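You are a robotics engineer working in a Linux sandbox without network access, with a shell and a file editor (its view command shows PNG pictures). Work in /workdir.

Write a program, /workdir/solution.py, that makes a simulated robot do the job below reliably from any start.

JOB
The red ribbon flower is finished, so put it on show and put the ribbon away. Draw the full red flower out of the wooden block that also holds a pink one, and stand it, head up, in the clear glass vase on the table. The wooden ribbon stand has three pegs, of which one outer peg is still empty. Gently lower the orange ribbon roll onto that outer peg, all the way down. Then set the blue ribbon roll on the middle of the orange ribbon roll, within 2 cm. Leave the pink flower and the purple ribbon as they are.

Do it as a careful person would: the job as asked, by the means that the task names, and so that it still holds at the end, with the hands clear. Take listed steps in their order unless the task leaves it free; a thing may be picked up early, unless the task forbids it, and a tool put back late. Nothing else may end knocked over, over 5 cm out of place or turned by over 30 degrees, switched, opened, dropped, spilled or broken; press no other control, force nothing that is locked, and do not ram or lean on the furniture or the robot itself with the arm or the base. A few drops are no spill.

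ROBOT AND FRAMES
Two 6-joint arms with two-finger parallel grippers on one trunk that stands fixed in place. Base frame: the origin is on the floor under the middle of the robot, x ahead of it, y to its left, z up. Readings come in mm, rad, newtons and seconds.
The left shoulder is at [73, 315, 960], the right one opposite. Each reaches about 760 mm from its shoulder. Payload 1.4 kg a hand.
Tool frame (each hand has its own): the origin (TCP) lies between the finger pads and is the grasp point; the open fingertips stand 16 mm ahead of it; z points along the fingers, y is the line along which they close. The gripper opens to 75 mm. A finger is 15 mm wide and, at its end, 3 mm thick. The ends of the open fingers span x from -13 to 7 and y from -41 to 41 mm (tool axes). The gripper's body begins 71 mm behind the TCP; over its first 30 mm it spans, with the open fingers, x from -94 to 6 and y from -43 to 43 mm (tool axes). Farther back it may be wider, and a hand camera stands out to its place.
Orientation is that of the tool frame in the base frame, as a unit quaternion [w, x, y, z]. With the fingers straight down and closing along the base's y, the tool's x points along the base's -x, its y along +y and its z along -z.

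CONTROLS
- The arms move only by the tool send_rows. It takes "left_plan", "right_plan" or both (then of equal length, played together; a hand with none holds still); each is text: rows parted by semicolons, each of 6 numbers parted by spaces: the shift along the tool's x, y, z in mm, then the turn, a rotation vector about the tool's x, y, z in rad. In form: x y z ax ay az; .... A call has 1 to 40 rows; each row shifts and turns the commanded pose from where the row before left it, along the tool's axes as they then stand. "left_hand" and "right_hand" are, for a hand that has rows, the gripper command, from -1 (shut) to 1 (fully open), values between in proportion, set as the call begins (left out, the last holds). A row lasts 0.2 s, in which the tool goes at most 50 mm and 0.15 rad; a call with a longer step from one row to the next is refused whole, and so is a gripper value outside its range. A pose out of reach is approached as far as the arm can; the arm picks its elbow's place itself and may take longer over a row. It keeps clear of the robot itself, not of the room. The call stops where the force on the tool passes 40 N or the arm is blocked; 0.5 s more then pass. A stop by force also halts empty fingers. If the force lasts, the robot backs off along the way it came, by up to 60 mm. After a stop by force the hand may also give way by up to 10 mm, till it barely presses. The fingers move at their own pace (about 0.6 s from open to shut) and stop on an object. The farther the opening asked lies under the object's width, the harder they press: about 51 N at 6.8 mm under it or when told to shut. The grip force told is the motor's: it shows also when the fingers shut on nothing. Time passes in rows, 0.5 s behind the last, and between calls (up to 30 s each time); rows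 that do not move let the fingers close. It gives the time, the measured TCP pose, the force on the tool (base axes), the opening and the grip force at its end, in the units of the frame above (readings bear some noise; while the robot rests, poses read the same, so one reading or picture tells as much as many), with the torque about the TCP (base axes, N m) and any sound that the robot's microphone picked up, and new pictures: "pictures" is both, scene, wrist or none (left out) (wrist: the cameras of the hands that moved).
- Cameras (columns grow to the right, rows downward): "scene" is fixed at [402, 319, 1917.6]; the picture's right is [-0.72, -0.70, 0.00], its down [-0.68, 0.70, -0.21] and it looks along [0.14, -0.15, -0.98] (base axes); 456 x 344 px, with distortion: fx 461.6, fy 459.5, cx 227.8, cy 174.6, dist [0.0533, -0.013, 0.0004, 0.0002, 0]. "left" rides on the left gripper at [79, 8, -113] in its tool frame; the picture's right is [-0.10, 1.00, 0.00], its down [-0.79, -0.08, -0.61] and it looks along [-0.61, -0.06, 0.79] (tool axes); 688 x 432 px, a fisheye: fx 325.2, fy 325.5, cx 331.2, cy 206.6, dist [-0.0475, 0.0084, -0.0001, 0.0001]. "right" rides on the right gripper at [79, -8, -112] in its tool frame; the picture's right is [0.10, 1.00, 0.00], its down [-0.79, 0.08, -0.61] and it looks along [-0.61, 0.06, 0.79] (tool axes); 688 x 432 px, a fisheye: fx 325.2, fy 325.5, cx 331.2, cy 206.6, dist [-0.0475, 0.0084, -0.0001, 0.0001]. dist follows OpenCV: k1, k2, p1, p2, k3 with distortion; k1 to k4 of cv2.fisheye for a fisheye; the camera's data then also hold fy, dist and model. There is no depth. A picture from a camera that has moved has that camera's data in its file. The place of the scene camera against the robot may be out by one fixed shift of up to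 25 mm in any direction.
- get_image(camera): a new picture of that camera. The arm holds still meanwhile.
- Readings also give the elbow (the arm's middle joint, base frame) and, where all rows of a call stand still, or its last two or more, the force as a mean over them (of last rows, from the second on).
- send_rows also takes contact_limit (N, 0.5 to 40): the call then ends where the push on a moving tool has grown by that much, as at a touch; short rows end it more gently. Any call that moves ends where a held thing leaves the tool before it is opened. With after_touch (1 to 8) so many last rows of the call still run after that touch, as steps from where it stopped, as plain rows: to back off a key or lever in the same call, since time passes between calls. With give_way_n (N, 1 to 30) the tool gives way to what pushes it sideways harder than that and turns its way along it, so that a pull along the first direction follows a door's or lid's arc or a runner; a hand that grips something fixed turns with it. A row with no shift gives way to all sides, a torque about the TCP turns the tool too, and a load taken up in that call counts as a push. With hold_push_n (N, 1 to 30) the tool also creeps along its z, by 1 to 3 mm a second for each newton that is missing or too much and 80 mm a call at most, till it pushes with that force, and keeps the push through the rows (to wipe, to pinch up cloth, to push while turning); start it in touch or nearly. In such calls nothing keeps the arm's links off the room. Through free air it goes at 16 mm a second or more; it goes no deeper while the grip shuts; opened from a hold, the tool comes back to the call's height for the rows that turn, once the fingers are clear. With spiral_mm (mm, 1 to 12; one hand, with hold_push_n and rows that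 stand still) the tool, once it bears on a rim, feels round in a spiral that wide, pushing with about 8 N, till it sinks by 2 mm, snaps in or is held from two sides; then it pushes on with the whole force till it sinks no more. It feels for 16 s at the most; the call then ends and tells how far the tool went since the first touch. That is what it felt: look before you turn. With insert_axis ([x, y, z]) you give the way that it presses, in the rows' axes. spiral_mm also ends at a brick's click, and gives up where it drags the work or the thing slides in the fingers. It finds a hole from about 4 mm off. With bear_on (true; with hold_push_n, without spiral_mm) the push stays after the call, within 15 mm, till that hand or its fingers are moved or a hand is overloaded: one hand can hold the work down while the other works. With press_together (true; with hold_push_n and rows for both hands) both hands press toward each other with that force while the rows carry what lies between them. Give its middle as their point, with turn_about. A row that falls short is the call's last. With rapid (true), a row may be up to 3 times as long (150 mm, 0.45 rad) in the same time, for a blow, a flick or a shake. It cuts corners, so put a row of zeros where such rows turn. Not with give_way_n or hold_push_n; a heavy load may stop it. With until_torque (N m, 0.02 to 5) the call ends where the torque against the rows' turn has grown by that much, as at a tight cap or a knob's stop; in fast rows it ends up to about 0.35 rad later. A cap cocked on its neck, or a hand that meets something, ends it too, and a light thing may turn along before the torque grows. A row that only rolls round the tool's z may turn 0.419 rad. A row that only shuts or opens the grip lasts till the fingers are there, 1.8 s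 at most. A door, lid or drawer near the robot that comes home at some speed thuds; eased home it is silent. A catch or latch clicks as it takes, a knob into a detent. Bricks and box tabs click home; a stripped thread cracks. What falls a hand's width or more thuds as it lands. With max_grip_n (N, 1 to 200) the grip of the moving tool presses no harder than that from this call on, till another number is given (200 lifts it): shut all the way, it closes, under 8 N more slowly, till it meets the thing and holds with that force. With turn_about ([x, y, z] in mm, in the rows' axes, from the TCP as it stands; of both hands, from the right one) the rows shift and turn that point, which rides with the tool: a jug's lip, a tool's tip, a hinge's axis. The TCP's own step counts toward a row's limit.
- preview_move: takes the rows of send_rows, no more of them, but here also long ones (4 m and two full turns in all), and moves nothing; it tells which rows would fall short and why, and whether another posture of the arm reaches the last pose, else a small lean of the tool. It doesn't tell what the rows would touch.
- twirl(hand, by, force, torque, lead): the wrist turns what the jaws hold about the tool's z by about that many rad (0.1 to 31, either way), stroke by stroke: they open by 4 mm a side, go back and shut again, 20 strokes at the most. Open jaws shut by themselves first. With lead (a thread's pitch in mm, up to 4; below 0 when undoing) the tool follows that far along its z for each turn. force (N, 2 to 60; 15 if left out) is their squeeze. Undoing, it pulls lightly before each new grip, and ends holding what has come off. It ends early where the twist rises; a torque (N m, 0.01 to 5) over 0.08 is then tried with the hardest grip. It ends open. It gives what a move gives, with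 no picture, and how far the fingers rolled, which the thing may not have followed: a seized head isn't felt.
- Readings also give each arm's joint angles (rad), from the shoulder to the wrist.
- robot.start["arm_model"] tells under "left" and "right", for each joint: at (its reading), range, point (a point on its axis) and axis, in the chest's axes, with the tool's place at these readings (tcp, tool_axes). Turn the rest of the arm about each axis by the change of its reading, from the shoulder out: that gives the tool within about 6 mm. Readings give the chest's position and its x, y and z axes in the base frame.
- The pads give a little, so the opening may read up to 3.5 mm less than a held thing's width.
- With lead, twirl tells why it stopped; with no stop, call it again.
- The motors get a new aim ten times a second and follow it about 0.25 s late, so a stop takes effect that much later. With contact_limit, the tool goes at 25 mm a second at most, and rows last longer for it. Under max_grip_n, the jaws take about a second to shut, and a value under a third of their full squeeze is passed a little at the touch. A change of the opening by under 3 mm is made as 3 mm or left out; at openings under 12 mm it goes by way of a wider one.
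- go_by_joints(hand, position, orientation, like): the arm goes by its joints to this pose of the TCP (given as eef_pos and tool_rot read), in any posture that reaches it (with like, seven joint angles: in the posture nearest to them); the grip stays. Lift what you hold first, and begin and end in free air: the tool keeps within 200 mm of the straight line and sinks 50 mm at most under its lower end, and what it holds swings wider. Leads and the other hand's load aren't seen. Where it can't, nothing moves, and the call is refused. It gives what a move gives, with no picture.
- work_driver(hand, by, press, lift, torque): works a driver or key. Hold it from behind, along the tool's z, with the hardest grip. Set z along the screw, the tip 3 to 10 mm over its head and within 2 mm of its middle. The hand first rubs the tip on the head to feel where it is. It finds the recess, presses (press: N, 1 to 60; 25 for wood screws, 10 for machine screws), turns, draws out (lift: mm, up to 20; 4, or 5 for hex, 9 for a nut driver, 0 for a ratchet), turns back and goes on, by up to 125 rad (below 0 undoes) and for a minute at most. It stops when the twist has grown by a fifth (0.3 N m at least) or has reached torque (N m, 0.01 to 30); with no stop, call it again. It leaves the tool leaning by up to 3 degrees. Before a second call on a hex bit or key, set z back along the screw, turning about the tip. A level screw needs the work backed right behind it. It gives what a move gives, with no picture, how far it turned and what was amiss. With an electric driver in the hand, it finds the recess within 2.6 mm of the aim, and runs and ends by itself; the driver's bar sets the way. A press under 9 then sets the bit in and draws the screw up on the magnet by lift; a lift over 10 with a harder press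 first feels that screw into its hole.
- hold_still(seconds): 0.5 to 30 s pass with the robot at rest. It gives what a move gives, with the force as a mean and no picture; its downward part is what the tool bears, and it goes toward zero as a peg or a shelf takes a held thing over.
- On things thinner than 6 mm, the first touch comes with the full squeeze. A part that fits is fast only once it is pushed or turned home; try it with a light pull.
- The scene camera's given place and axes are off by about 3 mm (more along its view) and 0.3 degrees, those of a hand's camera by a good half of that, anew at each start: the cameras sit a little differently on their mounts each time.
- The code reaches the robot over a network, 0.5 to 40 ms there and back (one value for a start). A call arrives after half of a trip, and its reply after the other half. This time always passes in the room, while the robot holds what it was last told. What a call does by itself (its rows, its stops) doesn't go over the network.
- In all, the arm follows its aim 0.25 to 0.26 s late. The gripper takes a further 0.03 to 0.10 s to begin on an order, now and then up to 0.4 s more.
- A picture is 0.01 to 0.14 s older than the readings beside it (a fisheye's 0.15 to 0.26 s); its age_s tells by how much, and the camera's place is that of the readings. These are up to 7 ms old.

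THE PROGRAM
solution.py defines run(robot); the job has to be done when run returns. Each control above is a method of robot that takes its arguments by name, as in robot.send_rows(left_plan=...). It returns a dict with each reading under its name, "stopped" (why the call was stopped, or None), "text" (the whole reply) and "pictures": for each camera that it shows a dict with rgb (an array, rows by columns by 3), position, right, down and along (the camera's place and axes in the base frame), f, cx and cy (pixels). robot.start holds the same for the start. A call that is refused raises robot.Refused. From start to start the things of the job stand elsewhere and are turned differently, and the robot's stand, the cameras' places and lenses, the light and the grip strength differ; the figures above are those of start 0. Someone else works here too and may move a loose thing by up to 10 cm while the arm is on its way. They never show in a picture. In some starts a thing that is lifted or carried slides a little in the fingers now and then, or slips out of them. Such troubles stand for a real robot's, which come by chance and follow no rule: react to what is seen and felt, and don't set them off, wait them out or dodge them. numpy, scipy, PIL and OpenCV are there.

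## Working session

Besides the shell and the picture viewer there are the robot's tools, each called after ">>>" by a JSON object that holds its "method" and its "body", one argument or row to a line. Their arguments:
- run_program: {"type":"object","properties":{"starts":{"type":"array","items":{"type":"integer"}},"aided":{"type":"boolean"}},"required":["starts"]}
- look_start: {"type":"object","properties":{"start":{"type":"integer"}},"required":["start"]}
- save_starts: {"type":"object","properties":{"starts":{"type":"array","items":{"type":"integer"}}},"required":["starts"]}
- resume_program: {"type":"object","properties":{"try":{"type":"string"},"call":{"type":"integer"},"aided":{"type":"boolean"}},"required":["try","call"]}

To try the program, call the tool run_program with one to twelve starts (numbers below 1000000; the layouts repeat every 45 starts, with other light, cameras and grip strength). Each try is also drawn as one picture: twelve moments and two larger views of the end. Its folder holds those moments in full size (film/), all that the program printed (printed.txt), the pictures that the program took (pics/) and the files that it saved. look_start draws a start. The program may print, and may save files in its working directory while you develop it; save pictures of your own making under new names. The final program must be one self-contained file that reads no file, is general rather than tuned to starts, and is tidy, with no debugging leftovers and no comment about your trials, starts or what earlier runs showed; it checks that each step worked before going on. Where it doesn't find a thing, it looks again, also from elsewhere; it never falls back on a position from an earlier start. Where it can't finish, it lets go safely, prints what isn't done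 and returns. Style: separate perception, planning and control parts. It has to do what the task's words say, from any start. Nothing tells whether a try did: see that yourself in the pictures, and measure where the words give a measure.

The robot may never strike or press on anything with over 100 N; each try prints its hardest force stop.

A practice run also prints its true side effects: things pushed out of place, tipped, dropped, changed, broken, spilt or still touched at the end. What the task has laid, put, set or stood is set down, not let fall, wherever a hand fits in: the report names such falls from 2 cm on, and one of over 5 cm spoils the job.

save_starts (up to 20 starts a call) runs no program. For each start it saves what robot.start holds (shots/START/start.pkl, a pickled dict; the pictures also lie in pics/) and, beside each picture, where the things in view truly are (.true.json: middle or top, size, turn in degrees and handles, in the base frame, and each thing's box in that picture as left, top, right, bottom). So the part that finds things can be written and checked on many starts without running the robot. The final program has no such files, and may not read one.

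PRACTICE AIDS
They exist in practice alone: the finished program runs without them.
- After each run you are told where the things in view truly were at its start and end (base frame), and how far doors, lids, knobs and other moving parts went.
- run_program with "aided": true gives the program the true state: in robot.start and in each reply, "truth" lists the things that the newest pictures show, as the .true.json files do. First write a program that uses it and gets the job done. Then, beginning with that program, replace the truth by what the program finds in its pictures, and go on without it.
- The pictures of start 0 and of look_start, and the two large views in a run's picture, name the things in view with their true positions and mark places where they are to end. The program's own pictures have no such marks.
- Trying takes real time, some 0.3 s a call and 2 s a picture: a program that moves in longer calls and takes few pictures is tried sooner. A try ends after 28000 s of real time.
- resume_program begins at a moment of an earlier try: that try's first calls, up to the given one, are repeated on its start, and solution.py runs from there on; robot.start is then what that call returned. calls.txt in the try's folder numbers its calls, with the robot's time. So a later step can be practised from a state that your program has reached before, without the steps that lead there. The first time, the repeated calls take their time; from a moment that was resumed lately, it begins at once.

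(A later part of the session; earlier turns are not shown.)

```bash
cd /workdir && ls -la . src dev && wc -l src/*.py && cat dev/build.sh dev/devsol.py dev/hooks.py dev/wrap.py
```

```text
.:
total 40
drwxr-xr-x  9 agent agent 4096 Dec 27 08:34 .
drwxr-xr-x 22 root  root  4096 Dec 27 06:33 ..
drwxr-xr-x  3 agent agent 4096 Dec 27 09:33 dev
drwxr-xr-x  2 agent agent 4096 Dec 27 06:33 pics
drwxr-xr-x 20 agent agent 4096 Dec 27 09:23 runs
drwxr-xr-x 62 agent agent 4096 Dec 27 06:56 shots
-rw-r--r--  1 agent agent   92 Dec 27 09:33 solution.py
drwxr-xr-x  2 agent agent 4096 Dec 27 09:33 src
drwxr-xr-x  3 agent agent 4096 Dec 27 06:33 start0
drwxr-xr-x  2 agent agent 4096 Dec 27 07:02 view

dev:
total 533184
drwxr-xr-x 3 agent agent      4096 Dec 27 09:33 .
drwxr-xr-x 9 agent agent      4096 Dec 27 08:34 ..
drwxr-xr-x 2 agent agent      4096 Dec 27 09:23 __pycache__
-rw-r--r-- 1 agent agent      8165 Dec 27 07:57 base.py
-rwxr-xr-x 1 agent agent        58 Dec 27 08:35 build.sh
-rw-r--r-- 1 agent agent      3792 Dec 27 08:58 calib_roll.py
-rw-r--r-- 1 agent agent       630 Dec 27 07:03 crop.py
-rw-r--r-- 1 agent agent        92 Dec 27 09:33 devsol.py
-rw-r--r-- 1 agent agent      3400 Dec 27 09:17 e1.py
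-rw-r--r-- 1 agent agent      4650 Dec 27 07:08 fit0.py
-rw-r--r-- 1 agent agent      2069 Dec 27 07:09 fit1.py
-rw-r--r-- 1 agent agent     19030 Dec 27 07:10 fits.pkl
-rw-r--r-- 1 agent agent       876 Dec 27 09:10 g1.py
-rw-r--r-- 1 agent agent      1513 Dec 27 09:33 hooks.py
-rw-r--r-- 1 agent agent       488 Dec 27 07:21 j0.py
-rw-r--r-- 1 agent agent       496 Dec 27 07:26 j1.py
-rw-r--r-- 1 agent agent       341 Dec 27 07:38 j2.py
-rw-r--r-- 1 agent agent       234 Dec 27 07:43 j3.py
-rw-r--r-- 1 agent agent       404 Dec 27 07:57 j4.py
-rw-r--r-- 1 agent agent       489 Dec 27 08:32 j5.py
-rw-r--r-- 1 agent agent      1089 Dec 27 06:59 kin0.py
-rw-r--r-- 1 agent agent       782 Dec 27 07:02 mm.py
-rw-r--r-- 1 agent agent       554 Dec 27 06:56 mont.py
-rw-r--r-- 1 agent agent       583 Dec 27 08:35 o1.py
-rw-r--r-- 1 agent agent       906 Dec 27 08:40 o2.py
-rwxr-xr-x 1 agent agent        55 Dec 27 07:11 show.sh
-rw-r--r-- 1 agent agent     62185 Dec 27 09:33 sol.py
-rw-r--r-- 1 agent agent 545728572 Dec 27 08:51 standfits.pkl
-rw-r--r-- 1 agent agent      1487 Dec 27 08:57 t_held.py
-rw-r--r-- 1 agent agent       768 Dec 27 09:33 t_plan.py
-rw-r--r-- 1 agent agent       490 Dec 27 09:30 t_rim.py
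-rw-r--r-- 1 agent agent      2487 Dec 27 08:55 t_roll.py
-rw-r--r-- 1 agent agent       684 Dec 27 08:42 t_scene.py
-rw-r--r-- 1 agent agent       733 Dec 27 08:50 t_stand.py
-rw-r--r-- 1 agent agent      1825 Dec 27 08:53 t_stand2.py
-rw-r--r-- 1 agent agent      1213 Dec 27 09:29 t_tw.py
-rw-r--r-- 1 agent agent       710 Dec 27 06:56 tr.py
-rw-r--r-- 1 agent agent       516 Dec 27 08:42 truth.py
-rw-r--r-- 1 agent agent      1406 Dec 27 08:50 util.py
-rw-r--r-- 1 agent agent      1183 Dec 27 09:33 wrap.py

src:
total 84
drwxr-xr-x 2 agent agent  4096 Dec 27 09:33 .
drwxr-xr-x 9 agent agent  4096 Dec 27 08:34 ..
-rw-r--r-- 1 agent agent  2576 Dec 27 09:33 00_head.py
-rw-r--r-- 1 agent agent  4056 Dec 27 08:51 10_view.py
-rw-r--r-- 1 agent agent  6768 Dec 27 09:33 12_search.py
-rw-r--r-- 1 agent agent 10277 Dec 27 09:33 14_outline.py
-rw-r--r-- 1 agent agent 10086 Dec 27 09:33 20_plan.py
-rw-r--r-- 1 agent agent  5606 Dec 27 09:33 22_tasks.py
-rw-r--r-- 1 agent agent  4469 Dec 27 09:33 30_control.py
-rw-r--r-- 1 agent agent 18347 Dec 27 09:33 40_job.py
   90 src/00_head.py
  100 src/10_view.py
  135 src/12_search.py
  191 src/14_outline.py
  194 src/20_plan.py
  116 src/22_tasks.py
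   98 src/30_control.py
  426 src/40_job.py
 1350 total
#!/bin/bash
cd /workdir && cat src/[0-9]*.py > dev/sol.py
import sys; sys.path.insert(0,'/workdir/dev')
import hooks
def run(robot): hooks.run(robot)
import sol,numpy as np,traceback
from wrap import Logged
np.set_printoptions(precision=1,suppress=True,linewidth=200)
def install(say):
    D=np.degrees
    def show(x):
        if isinstance(x,sol.Fit): return 'at %s lean %s yaw %.0f sup %.2f'%(x.at,D(x.axes[:2,2]),D(np.arctan2(*x.axes[1::-1,0])),x.support)
        if isinstance(x,sol.Pose): return '%s yaw %.0f'%(x.at,D(np.arctan2(*x.axes[1::-1,0])))
        if isinstance(x,dict): return ' '.join(k+show(v) for k,v in x.items())
        return str(x)
    def wrap(o,n,pre=False):
        f=getattr(o,n)
        def g(*a,**k):
            if pre: say('==',n,*[x for x in a if isinstance(x,(str,tuple)) and not isinstance(x,sol.Pose)])
            r=f(*a,**k)
            if not pre: say(n,show(r))
            return r
        setattr(o,n,g)
    for n in 'survey fit_near fit_roll find_stem plan_flower plan_roll'.split(): wrap(sol,n)
    for n in 'draw_flower locate_rim stand_flower locate_stand pick_roll'.split(): wrap(sol,n,True)
    for n in 'come_over_peg enter slide_down lift_off'.split(): wrap(sol.Threading,n,True)
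    m=sol.Threading.measure
    def measure(s,*a):
        r=m(s,*a);sh,by=s.errors();say('M h %.1f'%(s.height-sol.PEG_TOP),'shift',sh[:2],'by',D(by)[:2],'lag',s.hand.pose.at-s.hand.aim.at,'held',s.held.at);return r
    sol.Threading.measure=measure
    ti=sol.Trouble.__init__
    def init(s,*a): say('TROUBLE',*a);Exception.__init__(s,*a)
    sol.Trouble.__init__=init
def run(robot):
    r=Logged(robot);install(r.say);sol.run(r)
import pickle,numpy as np
class Logged:
    def __init__(s,robot):
        s._r=robot;s.start=robot.start;s.Refused=robot.Refused;s.f=open('calls.log','w');s.p=open('calls.pkl','wb');s.n=0;pickle.dump(('start',{},s.start),s.p)
    def say(s,*a): print('   >',*a,file=s.f,flush=True)
    def __getattr__(s,name):
        def call(**k):
            r=getattr(s._r,name)(**k);s.n+=1;pickle.dump((name,k,r),s.p);s.p.flush();s.last=r
            h='left' if 'left_plan' in k or k.get('hand')=='left' else 'right'
            extra=[l[:260] for l in r['text'].split('\n') if l and not l.startswith(('left_','right_','time','chest','truth','left joints','right joints'))]
            if name=='get_image': print(s.n,'IMG',k['camera'],file=s.f,flush=True)
            else: print(s.n,h[0],len(k.get(h+'_plan','').split(';')),r.get(h+'_eef_pos'),'Fz',r.get(h+'_mean force',r.get(h+'_wrist_force'))[2],'w',r.get(h+'_gripper_width'),'t',r.get('time'),extra or '',file=s.f,flush=True)
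            return r
        return call
def load(d):
    out=[];f=open(d+'/calls.pkl','rb')
    while True:
        try: out.append(pickle.load(f))
        except (EOFError,pickle.UnpicklingError): return out
```

```bash
cd /workdir && cat src/00_head.py src/10_view.py src/12_search.py
```

```text
"""Stand the red flower in the vase, then thread the orange and the blue roll on the free outer peg.

Lengths are in mm and poses in the robot's base frame.  Four parts follow:
perception (pictures to poses), planning (poses to paths that keep clear),
control (paths to rows) and the job, which checks each step before the next.
"""
from collections import namedtuple
from functools import cached_property
from itertools import product

import cv2
import numpy as np
from scipy.ndimage import map_coordinates
from scipy.optimize import least_squares
from scipy.spatial.transform import Rotation

# The sizes of the things of the job.
TABLE_Z = 760.0
STAND_HALF = np.array([129.6, 42.2])
STAND_HEIGHT = 16.2
BEVEL = 3.0
PEG_PITCH = 85.0
PEG_RADIUS = 3.75
PEG_TOP = 94.7
BLOCK_HALF = np.array([110.0, 40.0])
BLOCK_HEIGHT = 50.0
HOLE_PITCH = 75.0
ROLL_HEIGHT = 25.0
HOLE_RADIUS = 5.8
VASE_RADIUS = 36.2
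VASE_HEIGHT = 130.0
FOOT_HEIGHT = 11.0
STEM_LENGTH = 168.0
HEAD_RADIUS = 45.0
HEAD_HEIGHT = 50.0

# A roll's radius and height; the arc in degrees that its loose end covers, and how far that stands off at last;
# its core's outline as a Fourier series; and the mix of R, G and B in which its ribbon is darkest.
Roll = namedtuple("Roll", "radius height end_arc end_gap core mix")
ROLLS = {
    "orange": Roll(26.55, 24.5, 140, 8.5, [(21.5, 0), (1.07, -1.2), (0.69, 2.8), (0.37, -0.4), (0.19, 2.4), (0.15, -1.6)],
                   (-0.3, 1, 0)),
    "blue": Roll(28.3, 24.2, 70, 3.5, [(20.5, 0), (0.21, 1.7)], (1, 0, -0.3)),
}

UP = np.array([0.0, 0.0, 1.0])

Pose = namedtuple("Pose", "at axes")


class Trouble(Exception):
    """A step cannot be finished."""


def unit(vector):
    return vector / np.linalg.norm(vector, axis=-1, keepdims=True)


def turn(vector):
    """The rotation matrix of a rotation vector."""
    return Rotation.from_rotvec(vector).as_matrix()


def turn_vector(matrix):
    return Rotation.from_matrix(matrix).as_rotvec()


def relative(pose, frame):
    """The pose as it lies in this frame."""
    return Pose((pose.at - frame.at) @ frame.axes, frame.axes.T @ pose.axes)


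def carried(pose, frame):
    """The pose that is given in this frame."""
    return Pose(frame.at + frame.axes @ pose.at, frame.axes @ pose.axes)


def heading(angle):
    """Level unit vectors at these angles from the x axis."""
    return np.stack([np.cos(angle), np.sin(angle), np.zeros_like(angle)], -1)


def at_height(point, z):
    return np.array([point[0], point[1], z], float)


def level_distance(a, b):
    return float(np.hypot(a[0] - b[0], a[1] - b[1]))


# ----------------------------------------------------------------------------
# Perception: cameras and colours
# ----------------------------------------------------------------------------

# Hue and its half width in degrees, then the saturations at which a colour sets in and is full.
COLOURS = {
    "red": (2, 22, 0.35, 0.65),
    "orange": (3, 24, 0.20, 0.45),
    "blue": (215, 25, 0.20, 0.45),
    "purple": (280, 32, 0.20, 0.45),
    "pink": (335, 20, 0.15, 0.30),
    "wood": (33, 18, 0.14, 0.28),
}


def ramp(value, low, high):
    return np.clip((value - low) / (high - low), 0, 1)


class View:
    """A picture, white-balanced, with its camera."""

    def __init__(self, picture):
        left, _, right = np.linalg.svd(np.column_stack([picture[k] for k in ("right", "down", "along")]))
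        self.axes = left @ right
        self.origin = np.array(picture["position"], float)
        self.focal = np.array([picture["f"], picture.get("fy", picture["f"])])
        self.centre = np.array([picture["cx"], picture["cy"]])
        self.dist = np.array(picture["dist"], float)
        self.fisheye = picture["model"] == "fisheye"
        self.rgb = self._balanced(picture["rgb"].astype(np.float32))
        self._images = {}

    @staticmethod
    def _balanced(rgb):
        pixels = rgb[::3, ::3].reshape(-1, 3)
        bright = pixels[pixels.mean(1) > np.percentile(pixels.mean(1), 55)]
        grey = np.median(bright, 0)
        for _ in range(2):
            ratio = bright / grey
            plain = np.ptp(ratio, axis=1) < 0.12 * ratio.max(1)
            if plain.any():
                grey = np.median(bright[plain], 0)
        return (rgb / np.maximum(grey, 1) * 0.7).astype(np.float32)

    @cached_property
    def hsv(self):
        return cv2.cvtColor(cv2.GaussianBlur(self.rgb, (0, 0), 0.6), cv2.COLOR_RGB2HSV)

    @cached_property
    def grey(self):
        return self.rgb.mean(2)

    def mixed(self, mix):
        """The weighted sum of the red, green and blue channels."""
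        if mix not in self._images:
            self._images[mix] = self.rgb @ np.float32(mix)
        return self._images[mix]

    def colour(self, name):
        """How much each pixel has this colour, from 0 to 1."""
        if name not in self._images:
            hue, saturation, value = self.hsv.transpose(2, 0, 1)
            if name == "white":
                share = ramp(saturation, 0.45, 0.2) * ramp(value, 0.2, 0.35)
            else:
                middle, width, faint, full = COLOURS[name]
                off = np.abs((hue - middle + 180) % 360 - 180)
                share = ramp(off, width, 0.6 * width) * ramp(saturation, faint, full) * ramp(value, 0.06, 0.14)
            self._images[name] = share.astype(np.float32)
        return self._images[name]

    def project(self, points):
        local = (points - self.origin) @ self.axes
        across = np.maximum(np.hypot(local[..., 0], local[..., 1]), 1e-9)
        if self.fisheye:
            angle = np.arctan2(across, local[..., 2])
            radius = angle * np.polyval(np.r_[self.dist[::-1], 1], angle ** 2)
        else:
            slope = np.minimum(across / np.maximum(local[..., 2], 1e-6), 1.5)
            radius = slope * np.polyval([self.dist[1], self.dist[0], 1], slope ** 2)
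        return local[..., :2] * (radius / across)[..., None] * self.focal + self.centre

    def inside(self, pixels, margin=2):
        rows, columns = self.rgb.shape[:2]
        good = np.all((pixels >= margin) & (pixels <= np.array([columns, rows]) - 1 - margin), -1)
        if self.fisheye:
            good &= np.linalg.norm((pixels - self.centre) / self.focal, axis=-1) < 1.03
        return good

    def sample(self, image, points, outside=0.0):
        """The values of an image where these points in space appear."""
        pixels = self.project(points)
        return np.where(self.inside(pixels), read_pixels(image, pixels), outside)


def read_pixels(image, pixels):
    return map_coordinates(image, [pixels[..., 1], pixels[..., 0]], order=1, mode="nearest")


# ----------------------------------------------------------------------------
# Perception: finding things on level planes
# ----------------------------------------------------------------------------

WORKSPACE = (np.array([560.0, 40.0]), np.array([340.0, 620.0]))
CELL = 2.0


class Plane:
    """A level patch at some height, onto which a view's images are laid."""

    def __init__(self, view, height, near=None, span=None):
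        middle, half = WORKSPACE if near is None else (near[:2], (span, span))
        x, y = (np.arange(m - h, m + h, CELL) for m, h in zip(middle, half))
        self.points = np.stack([*np.meshgrid(x, y, indexing="ij"), np.full((len(x), len(y)), TABLE_Z + height)], -1)
        self.pixels = view.project(self.points)
        self.seen = view.inside(self.pixels).astype(np.float32)

    def lay(self, image):
        return read_pixels(image, self.pixels) * self.seen

    def within(self, point, distance):
        return np.hypot(*(self.points[..., :2] - point[:2]).transpose(2, 0, 1)) < distance

    def best(self, score):
        """The point of the highest score, on the table, and that score."""
        cell = np.unravel_index(np.argmax(score), score.shape)
        return at_height(self.points[cell], TABLE_Z), float(score[cell])


def stencil_grid(reach):
    steps = np.arange(-int(reach / CELL) - 1, int(reach / CELL) + 2) * CELL
    return np.meshgrid(steps, steps, indexing="ij")


def mean_under(image, stencil):
    return cv2.filter2D(image, -1, (stencil / stencil.sum()).astype(np.float32), borderType=cv2.BORDER_CONSTANT)


def ring_mean(image, inner, outer):
    radius = np.hypot(*stencil_grid(outer))
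    return mean_under(image, (radius >= inner) & (radius <= outer))


def find_roll(view, name, height=ROLL_HEIGHT, near=None, span=None):
    """Where a ring of this colour lies round a white core, or None."""
    plane = Plane(view, height, near, span)
    colour, white = plane.lay(view.colour(name)), plane.lay(view.colour("white"))
    ring = np.minimum(ring_mean(colour, 21, 28), 0.6) / 0.6
    core = ring_mean(white, 8, 17) * (1 - ring_mean(colour, 0, 17))
    grey = plane.lay(view.grey)
    hole = ramp(1 - ring_mean(grey, 0, 4) / np.maximum(ring_mean(grey, 9, 16), 0.1), 0.03, 0.3)
    at, score = plane.best(ring * core ** 2 * hole * (1 - ring_mean(colour, 40, 48)))
    return at if score > 0.25 else None


def find_head(view, name, near=None, span=None):
    """The place on the table under a flower's head of this colour, or None."""
    plane = Plane(view, FOOT_HEIGHT + STEM_LENGTH + HEAD_HEIGHT / 2, near, span)
    colour = plane.lay(view.colour(name))
    at, score = plane.best(ring_mean(colour, 8, 38) - 0.5 * ring_mean(colour, 50, 62))
    return at if score > 0.3 else None


def find_board(view, image, half, height, near, span):
    """The pose of the rectangle, with its middle within span of near, that the image fills best, or None."""
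    plane = Plane(view, height, near, span + half[0] + 30)
    filled = plane.lay(image)
    layers = np.dstack([filled, plane.seen - filled, plane.within(near, span)]).astype(np.float32)
    middle = (np.array(filled.shape[::-1]) - 1) / 2
    inner, outer = (tuple(np.int32(size[::-1] / CELL) * 2 + 1) for size in (half, half + 18))
    found = []
    for degrees in range(0, 180, 3):
        spin = cv2.getRotationMatrix2D(tuple(middle), degrees, 1)
        spun = cv2.warpAffine(layers, spin, filled.shape[::-1], flags=cv2.INTER_LINEAR | cv2.WARP_INVERSE_MAP)
        under, round_it = (cv2.boxFilter(spun, -1, size, normalize=False) for size in (inner, outer))
        border = (round_it - under)[..., 0] / (np.prod(outer) - np.prod(inner))
        score = (under[..., 0] - 0.3 * under[..., 1]) / np.prod(inner) - 0.5 * border - (spun[..., 2] < 0.5)
        _, best, _, cell = cv2.minMaxLoc(score)
        found.append((best, degrees, spin @ [*cell, 1]))
    score, degrees, cell = max(found, key=lambda each: each[0])
    if score < 0.25:
        return None
    return Pose(at_height(plane.points[0, 0, :2] + cell[::-1] * CELL, TABLE_Z), turn(UP * np.radians(degrees)))


def find_vase(view, near=None, span=None):
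    """Where the thin dark ring of the vase's rim shows, or None."""
    plane = Plane(view, VASE_HEIGHT, near, span)
    if not plane.seen[1:].any():
        return None
    cell_pixels = np.median(np.linalg.norm(np.diff(plane.pixels, axis=0), axis=-1)[plane.seen[1:] > 0])
    grey = plane.lay(cv2.GaussianBlur(view.grey, (0, 0), max(0.5 * cell_pixels, 0.3)))
    plain = plane.lay(view.colour("white"))

    def shifted(image, offset):
        move = np.float32([[1, 0, -offset[1] / CELL], [0, 1, -offset[0] / CELL]])
        return cv2.warpAffine(image, move, image.shape[::-1])

    score, ways = 0, heading(np.linspace(0, 2 * np.pi, 32, endpoint=False))
    for way in ways:
        beside = np.minimum(shifted(grey, way * (VASE_RADIUS - 5)), shifted(grey, way * (VASE_RADIUS + 5)))
        darker = 1 - shifted(grey, way * VASE_RADIUS) / np.maximum(beside, 0.1)
        score = score + ramp(darker, 0, 0.15) * shifted(plain, way * (VASE_RADIUS - 6))
    at, score = plane.best(score / len(ways))
    return at if score > 0.45 else None


def find_stand(view, purple):
    """The stand under the purple roll; its x axis points from the free outer peg to that roll."""
    roll = view.project(purple + UP * (STAND_HEIGHT + ROLL_HEIGHT / 2))
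    rim = view.project(purple + UP * (STAND_HEIGHT + ROLL_HEIGHT / 2) + view.axes[:, 0] * 32)
    wood = cv2.circle(view.colour("wood").copy(), np.int32(roll), int(np.linalg.norm(rim - roll)), 1, -1)
    stand = find_board(view, wood, STAND_HALF, STAND_HEIGHT / 2, purple, PEG_PITCH + 20)
    if stand is not None and stand.axes[:, 0] @ (purple - stand.at) < 0:
        stand = Pose(stand.at, turn(UP * np.pi) @ stand.axes)
    return stand


def survey(view):
    """All things of the job as the scene camera shows them; those not seen are left out."""
    found = {name: find_roll(view, name) for name in ("orange", "blue")}
    found["vase"], found["pink"] = find_vase(view), find_head(view, "pink")
    found["purple"] = find_roll(view, "purple", STAND_HEIGHT + ROLL_HEIGHT)
    if found["purple"] is not None:
        found["stand"] = find_stand(view, found["purple"])
    if found["pink"] is not None:
        heads = cv2.dilate(np.maximum(view.colour("pink"), view.colour("red")), np.ones((3, 3)))
        wood = np.maximum(view.colour("wood"), 0.3 * heads)
        found["block"] = block = find_board(view, wood, BLOCK_HALF, BLOCK_HEIGHT / 2, found["pink"], BLOCK_HALF[0])
        if block is not None:
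            found["red"] = find_head(view, "red", 2 * block.at - found["pink"], 130)
    return {name: place for name, place in found.items() if place is not None}
```

```bash
cd /workdir && cat src/14_outline.py src/20_plan.py
```

```text
# ----------------------------------------------------------------------------
# Perception: fitting outlines in the hand's pictures
# ----------------------------------------------------------------------------

# Points of an edge in a thing's own frame, with the edge's direction and the way from its dark
# side to its light side; the mix of R, G and B that shows it, the dark side's colour, and how far
# in mm the real edge may stray from this ideal one.
Edge = namedtuple("Edge", "points along outward mix colour stray")
Fit = namedtuple("Fit", "at axes support")
GREY, WOOD_ON_GREY, DARK_WOOD = (0.3, 0.4, 0.3), (-0.9, 0, 1), (-0.3, 0, 1)


def straight_edge(start, end, outward, count, *looks):
    points = start + np.linspace(0.05, 0.95, count)[:, None] * (end - start)
    return Edge(points, np.tile(unit(end - start), (count, 1)), np.tile(outward, (count, 1)), *looks)


def round_edge(middle, radius, angles, outward, *looks):
    ways = heading(angles)
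    return Edge(middle + ways * np.reshape(radius, (-1, 1)), np.cross(UP, ways), ways * outward, *looks)


def cylinder_edges(eye, foot, radius, height, counts, *looks):
    """The outline of an upright cylinder as seen from the eye: both sides, the top and the bottom."""
    towards = np.arctan2(*(eye - foot)[1::-1])
    graze = np.arccos(min(radius / max(level_distance(eye, foot), 1e-6), 1))
    edges = [straight_edge(foot + way * radius, foot + way * radius + UP * height, way, counts[0], *looks)
             for way in heading(towards + np.array([-graze, graze]))]
    spread = (np.arange(counts[1]) + 0.5) / counts[1] * 1.8 - 0.9
    for z, far_side in ((height, eye[2] > foot[2] + height), (0, eye[2] < foot[2])):
        angles = towards + (np.pi + spread * (np.pi - graze) if far_side else spread * graze)
        arc = round_edge(foot + UP * z, radius, angles, 1, *looks)
        edges.append(arc._replace(outward=arc.outward + UP * (1 if z else -1)))
    return edges


def box_edges(eye, half, height, *looks):
    """The four rounded edges that outline a box which is seen from above."""
    edges = []
    for axis in (0, 1):
        for side in (-1, 1):
            way, along = np.eye(3)[axis] * side, np.eye(3)[1 - axis] * half[1 - axis]
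            facing = eye @ way > half[axis]
            middle = way * (half[axis] - BEVEL) + UP * (BEVEL if facing else height - BEVEL)
            outward = unit(np.cross(along, middle - eye))
            outward *= np.sign(outward @ (way + UP * (-1 if facing else 1)))
            middle = middle + BEVEL * outward
            edges.append(straight_edge(middle - along, middle + along, outward, int(half[1 - axis] / 2), *looks))
    return edges


def block_outline(eye):
    edges = box_edges(eye, BLOCK_HALF, BLOCK_HEIGHT, WOOD_ON_GREY, "wood", 0.2)
    corners = np.array([[x, y, 0] for x in (-1, 1) for y in (-1, 1)]) * np.r_[BLOCK_HALF - BEVEL, 0]
    left = unit(np.cross(UP, -eye))
    for way in (left, -left):
        corner = max(corners, key=lambda each: unit((each - eye) * [1, 1, 0]) @ way) + BEVEL * way
        edges.append(straight_edge(corner, corner + UP * BLOCK_HEIGHT, way, 15, WOOD_ON_GREY, "wood", 0.2))
    return edges


def rim_outline(eye):
    """The vase's frame lies in the middle of its rim."""
    angles = np.linspace(0, 2 * np.pi, 60, endpoint=False)
    return [round_edge(np.zeros(3), VASE_RADIUS + way, angles, way, GREY, None, 0.3) for way in (-1, 1)]


def stand_outline(eye, rolls_on_peg=0):
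    edges = box_edges(eye, STAND_HALF, STAND_HEIGHT, WOOD_ON_GREY, "wood", 0.15)
    for place, rolls in ((-1, rolls_on_peg), (0, 0), (1, 1)):
        foot = np.array([place * PEG_PITCH, 0, STAND_HEIGHT + rolls * ROLL_HEIGHT])
        *sides, top, bottom = cylinder_edges(eye, foot, PEG_RADIUS, PEG_TOP - foot[2], (22, 3),
                                             DARK_WOOD, "wood", 0.1)
        edges += sides + [top._replace(mix=WOOD_ON_GREY)] + ([] if rolls else [bottom])
    return edges


def roll_outline(eye, name):
    """The roll's frame lies in the middle of its underside."""
    roll = ROLLS[name]
    edges = []
    for edge in cylinder_edges(eye, np.zeros(3), roll.radius, roll.height, (12, 30), roll.mix, name, 0.15):
        ways = unit(edge.points * [1, 1, 0])
        angles = np.degrees(np.arctan2(ways[:, 1], ways[:, 0]))
        bulge = np.interp(angles, (0, roll.end_arc), (0.7, roll.end_gap), left=0, right=0)
        edges.append(edge._replace(points=edge.points + ways * bulge[:, None], stray=edge.stray + 0.4 * bulge))
    top = UP * roll.height
    if (eye - top)[2] > 0.06 * np.linalg.norm(eye - top):
        angles = np.linspace(0, 2 * np.pi, 48, endpoint=False)
        radius = sum(size * np.cos(k * angles + phase) for k, (size, phase) in enumerate(roll.core))
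        core = round_edge(top, radius, angles, -1, roll.mix, None, 0.15)
        edges.append(core._replace(along=unit(np.roll(core.points, -1, 0) - np.roll(core.points, 1, 0))))
        edges.append(round_edge(top, HOLE_RADIUS, angles[::2], 1, GREY, None, 0.15))
    return edges


def trace_edge(view, pose, edge, reach):
    """For each point of the edge: where it is found in the picture, the normal there, and whether it is."""
    points = pose.at + edge.points @ pose.axes.T
    pixels = view.project(points)
    along = unit(view.project(points + 0.2 * edge.along @ pose.axes.T) - pixels + 1e-9)
    normal = along[:, ::-1] * [1, -1]
    outward = view.project(points + 0.2 * edge.outward @ pose.axes.T) - pixels
    normal *= np.sign((normal * outward).sum(1))[:, None]
    steps = np.arange(-reach - 2, reach + 2.01, 0.25 if reach < 4 else 0.5)
    line = pixels[:, None] + steps[:, None] * normal[:, None]
    values = sum(read_pixels(view.mixed(edge.mix), line + k * along[:, None]) for k in (-1, 0, 1)) / 3
    gap = int(round(1 / (steps[1] - steps[0])))
    rise = slope = values[:, 3 * gap:-gap] - values[:, gap:-3 * gap]
    offsets = steps[2 * gap:-2 * gap]
    if edge.colour:
        colour = read_pixels(view.colour(edge.colour), line)
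        rise = rise * colour[:, :-4 * gap] * (1 - 0.5 * colour[:, 4 * gap:])
    best = np.argmax(rise * np.exp(-0.5 * (offsets / reach) ** 2), 1)
    close = np.abs(offsets - offsets[best][:, None]) < 2
    weights = np.maximum(slope - 0.6 * np.where(close, slope, 0).max(1)[:, None], 0) * close
    shift = weights @ offsets / np.maximum(weights.sum(1), 1e-9)
    visible = view.inside(pixels, 4)
    found = visible & (rise[np.arange(len(best)), best] > 0.02) & (np.abs(shift) < reach - 0.3)
    return pixels + normal * shift[:, None], normal, found, visible


def fit_outline(view, guess, outline, reaches, slack):
    """Move a thing from its guessed pose till its outline lies on the picture's edges.

    slack tells how far the guess may be out: in mm, in lean and in its turn about the upright.
    """
    pose, state = Pose(guess.at, guess.axes), np.zeros(6)
    doubt = np.array([slack[0]] * 3 + [slack[1], slack[1], slack[2]])

    def moved(by):
        return Pose(guess.at + by[:3], turn(by[3:]) @ guess.axes)

    for reach in reaches:
        edges = outline((view.origin - pose.at) @ pose.axes)
        traces = [trace_edge(view, pose, edge, reach) for edge in edges]
        targets, normals, found, visible = (np.concatenate(part) for part in zip(*traces))
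        points = np.concatenate([edge.points for edge in edges])
        stray = np.concatenate([np.zeros(len(edge.points)) + edge.stray for edge in edges])
        stray = np.hypot(0.2, stray * view.focal[0] / np.linalg.norm(pose.at - view.origin))

        def misses(by):
            at, axes = moved(by)
            return ((view.project(at + points @ axes.T) - targets) * normals).sum(1)

        for width in (reach / 2, reach / 4, reach / 8, reach / 8):
            miss = misses(state)
            slopes = np.stack([misses(state + step) - miss for step in np.diag(doubt) * 1e-3], 1) * 1e3
            weights = found / (stray ** 2 + (miss / np.maximum(width / stray, 1)) ** 2) / 4
            normal_matrix = slopes.T @ (slopes * weights[:, None]) + np.eye(6)
            state = state - doubt * np.linalg.solve(normal_matrix, slopes.T @ (weights * miss) + state / doubt)
        pose = moved(state)
    agree = found & (np.abs(misses(state)) < np.minimum(2 * stray, 2))
    return Fit(*pose, agree.sum() / max(visible.sum(), 60))


def fit_roll(view, name, guess, turns, slack):
    """The roll's pose; which way its loose end points is tried at these turns from the guess."""
    def outline(eye):
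        return roll_outline(eye, name)

    fits = [fit_outline(view, Pose(guess.at, guess.axes @ turn(UP * by)), outline, (12, 7, 4, 3), (*slack, 0.1))
            for by in turns]
    return fit_outline(view, max(fits, key=lambda fit: fit.support), outline, (3, 2.5), (*slack, 0.1))


def fit_near(view, guess, outline, spread):
    """The pose of an upright thing that may lie so many mm from the guess."""
    shifts = [np.zeros(3), *(heading(np.arange(6) * np.pi / 3) * spread)][:7 if spread else 1]
    fits = [fit_outline(view, Pose(guess.at + shift, guess.axes), outline, (24, 16, 10, 6, 4, 2.5), (12, 0.04, 0.08))
            for shift in shifts]
    return fit_outline(view, max(fits, key=lambda fit: fit.support), outline, (4, 2.5, 2.5), (12, 0.04, 0.08))


def find_stem(view, low, high, span):
    """The two points, each moved sideways by up to span onto a thin dark line; None if there is no such line."""
    aside, offsets = unit(np.cross(high - low, low - view.origin)), np.arange(-span, span, 0.25)
    shares = np.linspace(0, 1, 50)[:, None]
    strip = (low + shares * (high - low))[:, None] + offsets[:, None] * aside
    left, middle, right = (view.sample(view.grey, strip + by * aside) for by in (-3, 0, 3))
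    seen = (left > 0) & (right > 0)
    dark = seen * ramp(1 - middle / np.maximum(np.minimum(left, right), 0.05), 0, 0.9)
    ends = np.stack(np.meshgrid(*[np.arange(len(offsets))] * 2), -1).reshape(-1, 2)
    cells = np.rint(ends[:, 0] + shares * (ends[:, 1] - ends[:, 0])).astype(int)
    score = np.take_along_axis(dark, cells, 1).sum(0) / max(seen.any(1).sum(), 15)
    if score.max() < 0.3:
        return None
    moves = offsets[ends[score > 0.95 * score.max()]].mean(0)
    return low + moves[0] * aside, high + moves[1] * aside


# ----------------------------------------------------------------------------
# Planning: the arms' reach, the room round them, and paths
# ----------------------------------------------------------------------------

SHOULDERS = {"left": np.array([60.0, 300.0, 960.0]), "right": np.array([60.0, -300.0, 960.0])}
SHOULDER_AHEAD, UPPER_ARM, FOREARM, FOREARM_BEND, WRIST_LINK = 20.0, 264.0, 252.2, 0.240, 74.0
LONGEST_SPAN = 509.0
WRIST_IN_TOOL = np.array([-44.0, 0.0, -166.4])
JOINT_LOW = np.array([-1.9, -0.9, -1.53, -1.53, -1.53, -2.05])
JOINT_HIGH = np.array([1.9, 2.05, 1.2, 1.53, 1.53, 2.05])
FULL_OPENING = 75.0

# Balls that fill the gripper: x, y, z in the tool's frame and the radius.  A finger's y counts from its pad.
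FINGER_BALLS = np.array([[-2, 2, 6, 10], [-11, 5, -20, 18], [-14, 11, -52, 20], [-45, 10, -55, 20], [-76, 10, -64, 20]], float)
HAND_BALLS = np.array([[-44, 0, -88, 50], [-44, 0, -135, 31], [-44, 0, -166, 34], [10, 0, -115, 16], [45, 0, -115, 16],
                       [79, 0, -115, 23]], float)
NO_LOAD = np.zeros((0, 4))

# An upright prism: a rectangle with its corners rounded by radius, between two heights over the table.
Prism = namedtuple("Prism", "pose half radius low high")


def tool_axes(azimuth, tilt):
    """The tool with its fingers closing level, leaning by tilt from straight down towards the azimuth."""
    ahead = heading(azimuth)
    z, y = np.sin(tilt) * ahead - np.cos(tilt) * UP, np.cross(UP, ahead)
    return np.stack([np.cross(y, z), y, z], -1)


def bearing(side, point):
    return np.arctan2(*(point - SHOULDERS[side])[1::-1])


def peg_foot(stand, place=-1):
    return stand.at + stand.axes @ [place * PEG_PITCH, 0, STAND_HEIGHT]


def obstacles(things, without=()):
    """The prisms that the things take up."""
    def post(at, radius, low, high):
        return Prism(Pose(at, np.eye(3)), np.zeros(2), radius, low, high)

    prisms, head = [], FOOT_HEIGHT + STEM_LENGTH
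    for name, place in things.items():
        if name in without:
            continue
        if name == "stand":
            prisms.append(Prism(place, STAND_HALF, 0, 0, STAND_HEIGHT))
            prisms += [post(peg_foot(place, k), PEG_RADIUS, 0, PEG_TOP) for k in (0, 1)]
            prisms += [] if "peg" in without else [post(peg_foot(place), PEG_RADIUS, 0, PEG_TOP)]
        elif name == "block":
            prisms.append(Prism(place, BLOCK_HALF, 0, 0, BLOCK_HEIGHT))
        elif name == "vase":
            prisms.append(post(place, VASE_RADIUS + 2, 0, VASE_HEIGHT))
        elif name in ("red", "pink"):
            prisms += [post(place, 5, 0, head), post(place, 0.7 * HEAD_RADIUS, head, head + HEAD_HEIGHT),
                       post(place, HEAD_RADIUS, head + 0.4 * HEAD_HEIGHT, head + HEAD_HEIGHT)]
        else:
            prisms.append(post(place, 33, 0, ROLL_HEIGHT + (STAND_HEIGHT if name == "purple" else 0)))
    return prisms


def solve_arm(side, poses):
    """For each pose: the joint angles, the elbow, the wrist's pitch joint, and how far the arm could still stretch."""
    wrist = poses.at + poses.axes @ WRIST_IN_TOOL - SHOULDERS[side]
    yaw = np.arctan2(wrist[:, 1], wrist[:, 0])
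    out = heading(yaw)
    x, y, z = (np.einsum("nij,nj->ni", np.stack([out, np.cross(UP, out), out * 0 + UP], 1), poses.axes[..., k])
               for k in range(3))
    pitch = np.arctan2(-z[:, 2], z[:, 0])
    ahead = np.hypot(wrist[:, 0], wrist[:, 1]) - SHOULDER_AHEAD - WRIST_LINK * np.cos(pitch)
    rise = wrist[:, 2] + WRIST_LINK * np.sin(pitch)
    span = np.hypot(ahead, rise)

    def corner(a, b, opposite):
        return np.arccos(np.clip((a * a + b * b - opposite * opposite) / (2 * a * b), -1, 1))

    shoulder = np.pi / 2 - np.arctan2(rise, ahead) - corner(UPPER_ARM, span, FOREARM)
    elbow = np.pi / 2 + FOREARM_BEND - corner(UPPER_ARM, FOREARM, span)
    angles = np.column_stack([yaw, shoulder, elbow, pitch - shoulder - elbow, np.arcsin(np.clip(z[:, 1], -1, 1)),
                              np.arctan2(x[:, 1], y[:, 1])])

    def in_room(ahead, rise):
        return SHOULDERS[side] + out * (SHOULDER_AHEAD + ahead)[:, None] + UP * rise[:, None]

    return (angles, in_room(UPPER_ARM * np.sin(shoulder), UPPER_ARM * np.cos(shoulder)), in_room(ahead, rise),
            LONGEST_SPAN - span)


def room(side, poses, prisms, opening=FULL_OPENING, load=NO_LOAD):
    """For each pose: the least gap between the arm and the things, and the leeway that its joints have left, in mm."""
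    angles, elbow, wrist, stretch = solve_arm(side, poses)
    leeway = np.minimum(np.minimum(angles - JOINT_LOW, JOINT_HIGH - angles).min(1) * 200, stretch * 1.5)
    fingers = FINGER_BALLS + [0, opening / 2, 0, 0]
    balls = np.vstack([fingers, fingers * [1, -1, 1, 1], load, HAND_BALLS])
    centres = poses.at[:, None] + balls[:, :3] @ poses.axes.transpose(0, 2, 1)
    forearm = wrist[:, None] + np.linspace(0, 0.6, 5)[:, None] * (elbow - wrist)[:, None]
    centres = np.hstack([centres, (centres[:, -4:-3] + wrist[:, None]) / 2, forearm])
    radii = np.r_[balls[:, 3], [34, 35, 31, 31, 31, 31]]
    may_go_low = 22.0 * (np.arange(len(radii)) < len(balls) - len(HAND_BALLS))
    gaps = centres[..., 2] - radii - TABLE_Z + may_go_low
    trunk = np.hypot(np.maximum(centres[..., 0] - 115, 0), np.maximum(centres[..., 2] - 960, 0)) - radii
    gaps[:, :len(balls)] = np.minimum(gaps, trunk)[:, :len(balls)]
    for pose, half, radius, low, high in prisms:
        aside = np.linalg.norm(np.maximum(np.abs((centres - pose.at) @ pose.axes[:, :2]) - half, 0), axis=-1) - radius
        above = np.abs(centres[..., 2] - TABLE_Z - (low + high) / 2) - (high - low) / 2
        outside = np.hypot(np.maximum(aside, 0), np.maximum(above, 0)) + np.minimum(np.maximum(aside, above), 0)
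        gaps = np.minimum(gaps, outside - radii + may_go_low * (high <= STAND_HEIGHT))
    return gaps.min(1), leeway


def station(point, azimuth, tilt, back=0.0, up=0.0, swerve=0.0):
    """The tool's pose so far back from the point and above it; with a swerve, it comes in on a curve."""
    return Pose(point - heading(azimuth - 2 * swerve) * back + UP * up, tool_axes(azimuth + swerve, tilt))


def best_azimuth(side, point, tilt, stations, prisms, opening=FULL_OPENING, load=NO_LOAD, dislike=None):
    """The merit and the azimuth from which the tool has most room at all these stations."""
    direct = bearing(side, point)
    azimuths = direct + np.radians(np.arange(-111, 112, 3))
    least = np.min([room(side, station(point, azimuths, tilt, *each), prisms, opening, load) for each in stations], (0, 1))
    merit = 30 * np.tanh(least / 30) + np.minimum(least, 0) - 2 * (azimuths - direct) ** 2
    if dislike is not None:
        merit -= dislike(azimuths)
    return merit.max(), azimuths[np.argmax(merit)]


def spaced(poses_at, step):
    """A path, without its first pose, cut into pieces no longer than step."""
    at, axes = poses_at(np.linspace(0, 1, 9)[:, None])
    shifts = np.linalg.norm(np.diff(at, axis=0), axis=1)
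    turns = np.linalg.norm(turn_vector(axes[:-1].transpose(0, 2, 1) @ axes[1:]), axis=1)
    count = int(8 * max(shifts.max() / step, turns.max() / (0.0025 * step + 0.02))) + 1
    return poses_at(np.arange(1, count + 1)[:, None] / count)


def straight(start, goal, step):
    by = turn_vector(start.axes.T @ goal.axes)
    return spaced(lambda share: Pose(start.at + (goal.at - start.at) * share, start.axes @ turn(by * share)), step)


def to_polar(side, pose):
    """The wrist's bearing and distance from the shoulder and its height, and the tool's axes against the arm's plane."""
    wrist = pose.at + pose.axes @ WRIST_IN_TOOL
    yaw = bearing(side, wrist)
    return np.array([yaw, level_distance(wrist, SHOULDERS[side]), wrist[2]]), turn(-UP * yaw) @ pose.axes


def from_polar(side, wrist, axes):
    axes = turn(UP * wrist[..., :1]) @ axes
    at = at_height(SHOULDERS[side], 0) + heading(wrist[..., 0]) * wrist[..., 1:2] + UP * wrist[..., 2:]
    return Pose(at - axes @ WRIST_IN_TOOL, axes)


def sweep(side, start, goal, step):
    """The path on which the wrist describes an arc about the shoulder."""
    (first, first_axes), (last, last_axes) = to_polar(side, start), to_polar(side, goal)
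    by = turn_vector(first_axes.T @ last_axes)
    return spaced(lambda share: from_polar(side, first + (last - first) * share, first_axes @ turn(by * share)), step)


def route(side, start, goal, prisms, step, opening=FULL_OPENING, load=NO_LOAD):
    """The lowest path from start to goal that keeps well clear of the things: up, across and down."""
    ends = Pose(np.array([start.at, goal.at]), np.array([start.axes, goal.axes]))
    end_gaps, end_leeway = room(side, ends, prisms, opening, load)

    def risk(a, b):
        path = sweep(side, a, b, 12)
        gaps, leeway = room(side, path, prisms, opening, load)
        wanted = np.minimum((end_gaps - 2 + 0.25 * np.linalg.norm(path.at[:, None] - ends.at, axis=-1)).min(1), 35)
        return max(0, (wanted - gaps - 2 * np.minimum(gaps - min(end_gaps.min(), 3), 0)).max(),
                   3 * (min(end_leeway.min() - 2, 8) - leeway.min()))

    def above(end, z):
        if z <= end.at[2]:
            return 0, end
        wrist, axes = to_polar(side, end)
        vias = [from_polar(side, wrist + [yaw, out, z - end.at[2]], axes)
                for out in (0, -30, 30, -60, -110, -160) for yaw in (0, -0.15, 0.15)]
        return min(((risk(end, via), via) for via in vias), key=lambda option: option[0])

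    options = []
    for z in (0, 850, 900, 950, 1000, 1050, 1100, 1150, 1200):
        (going_up, first), (coming_down, last) = above(start, z), above(goal, z)
        options.append((max(going_up, risk(first, last), coming_down), first, last))
        if options[-1][0] == 0:
            break
    least, first, last = min(options, key=lambda option: option[0])
    if least > 45:
        raise Trouble("there is no free way for the arm")
    legs = [sweep(side, a, b, step) for a, b in ((start, first), (first, last), (last, goal)) if a is not b]
    return Pose(*(np.concatenate(part) for part in zip(*legs)))
```

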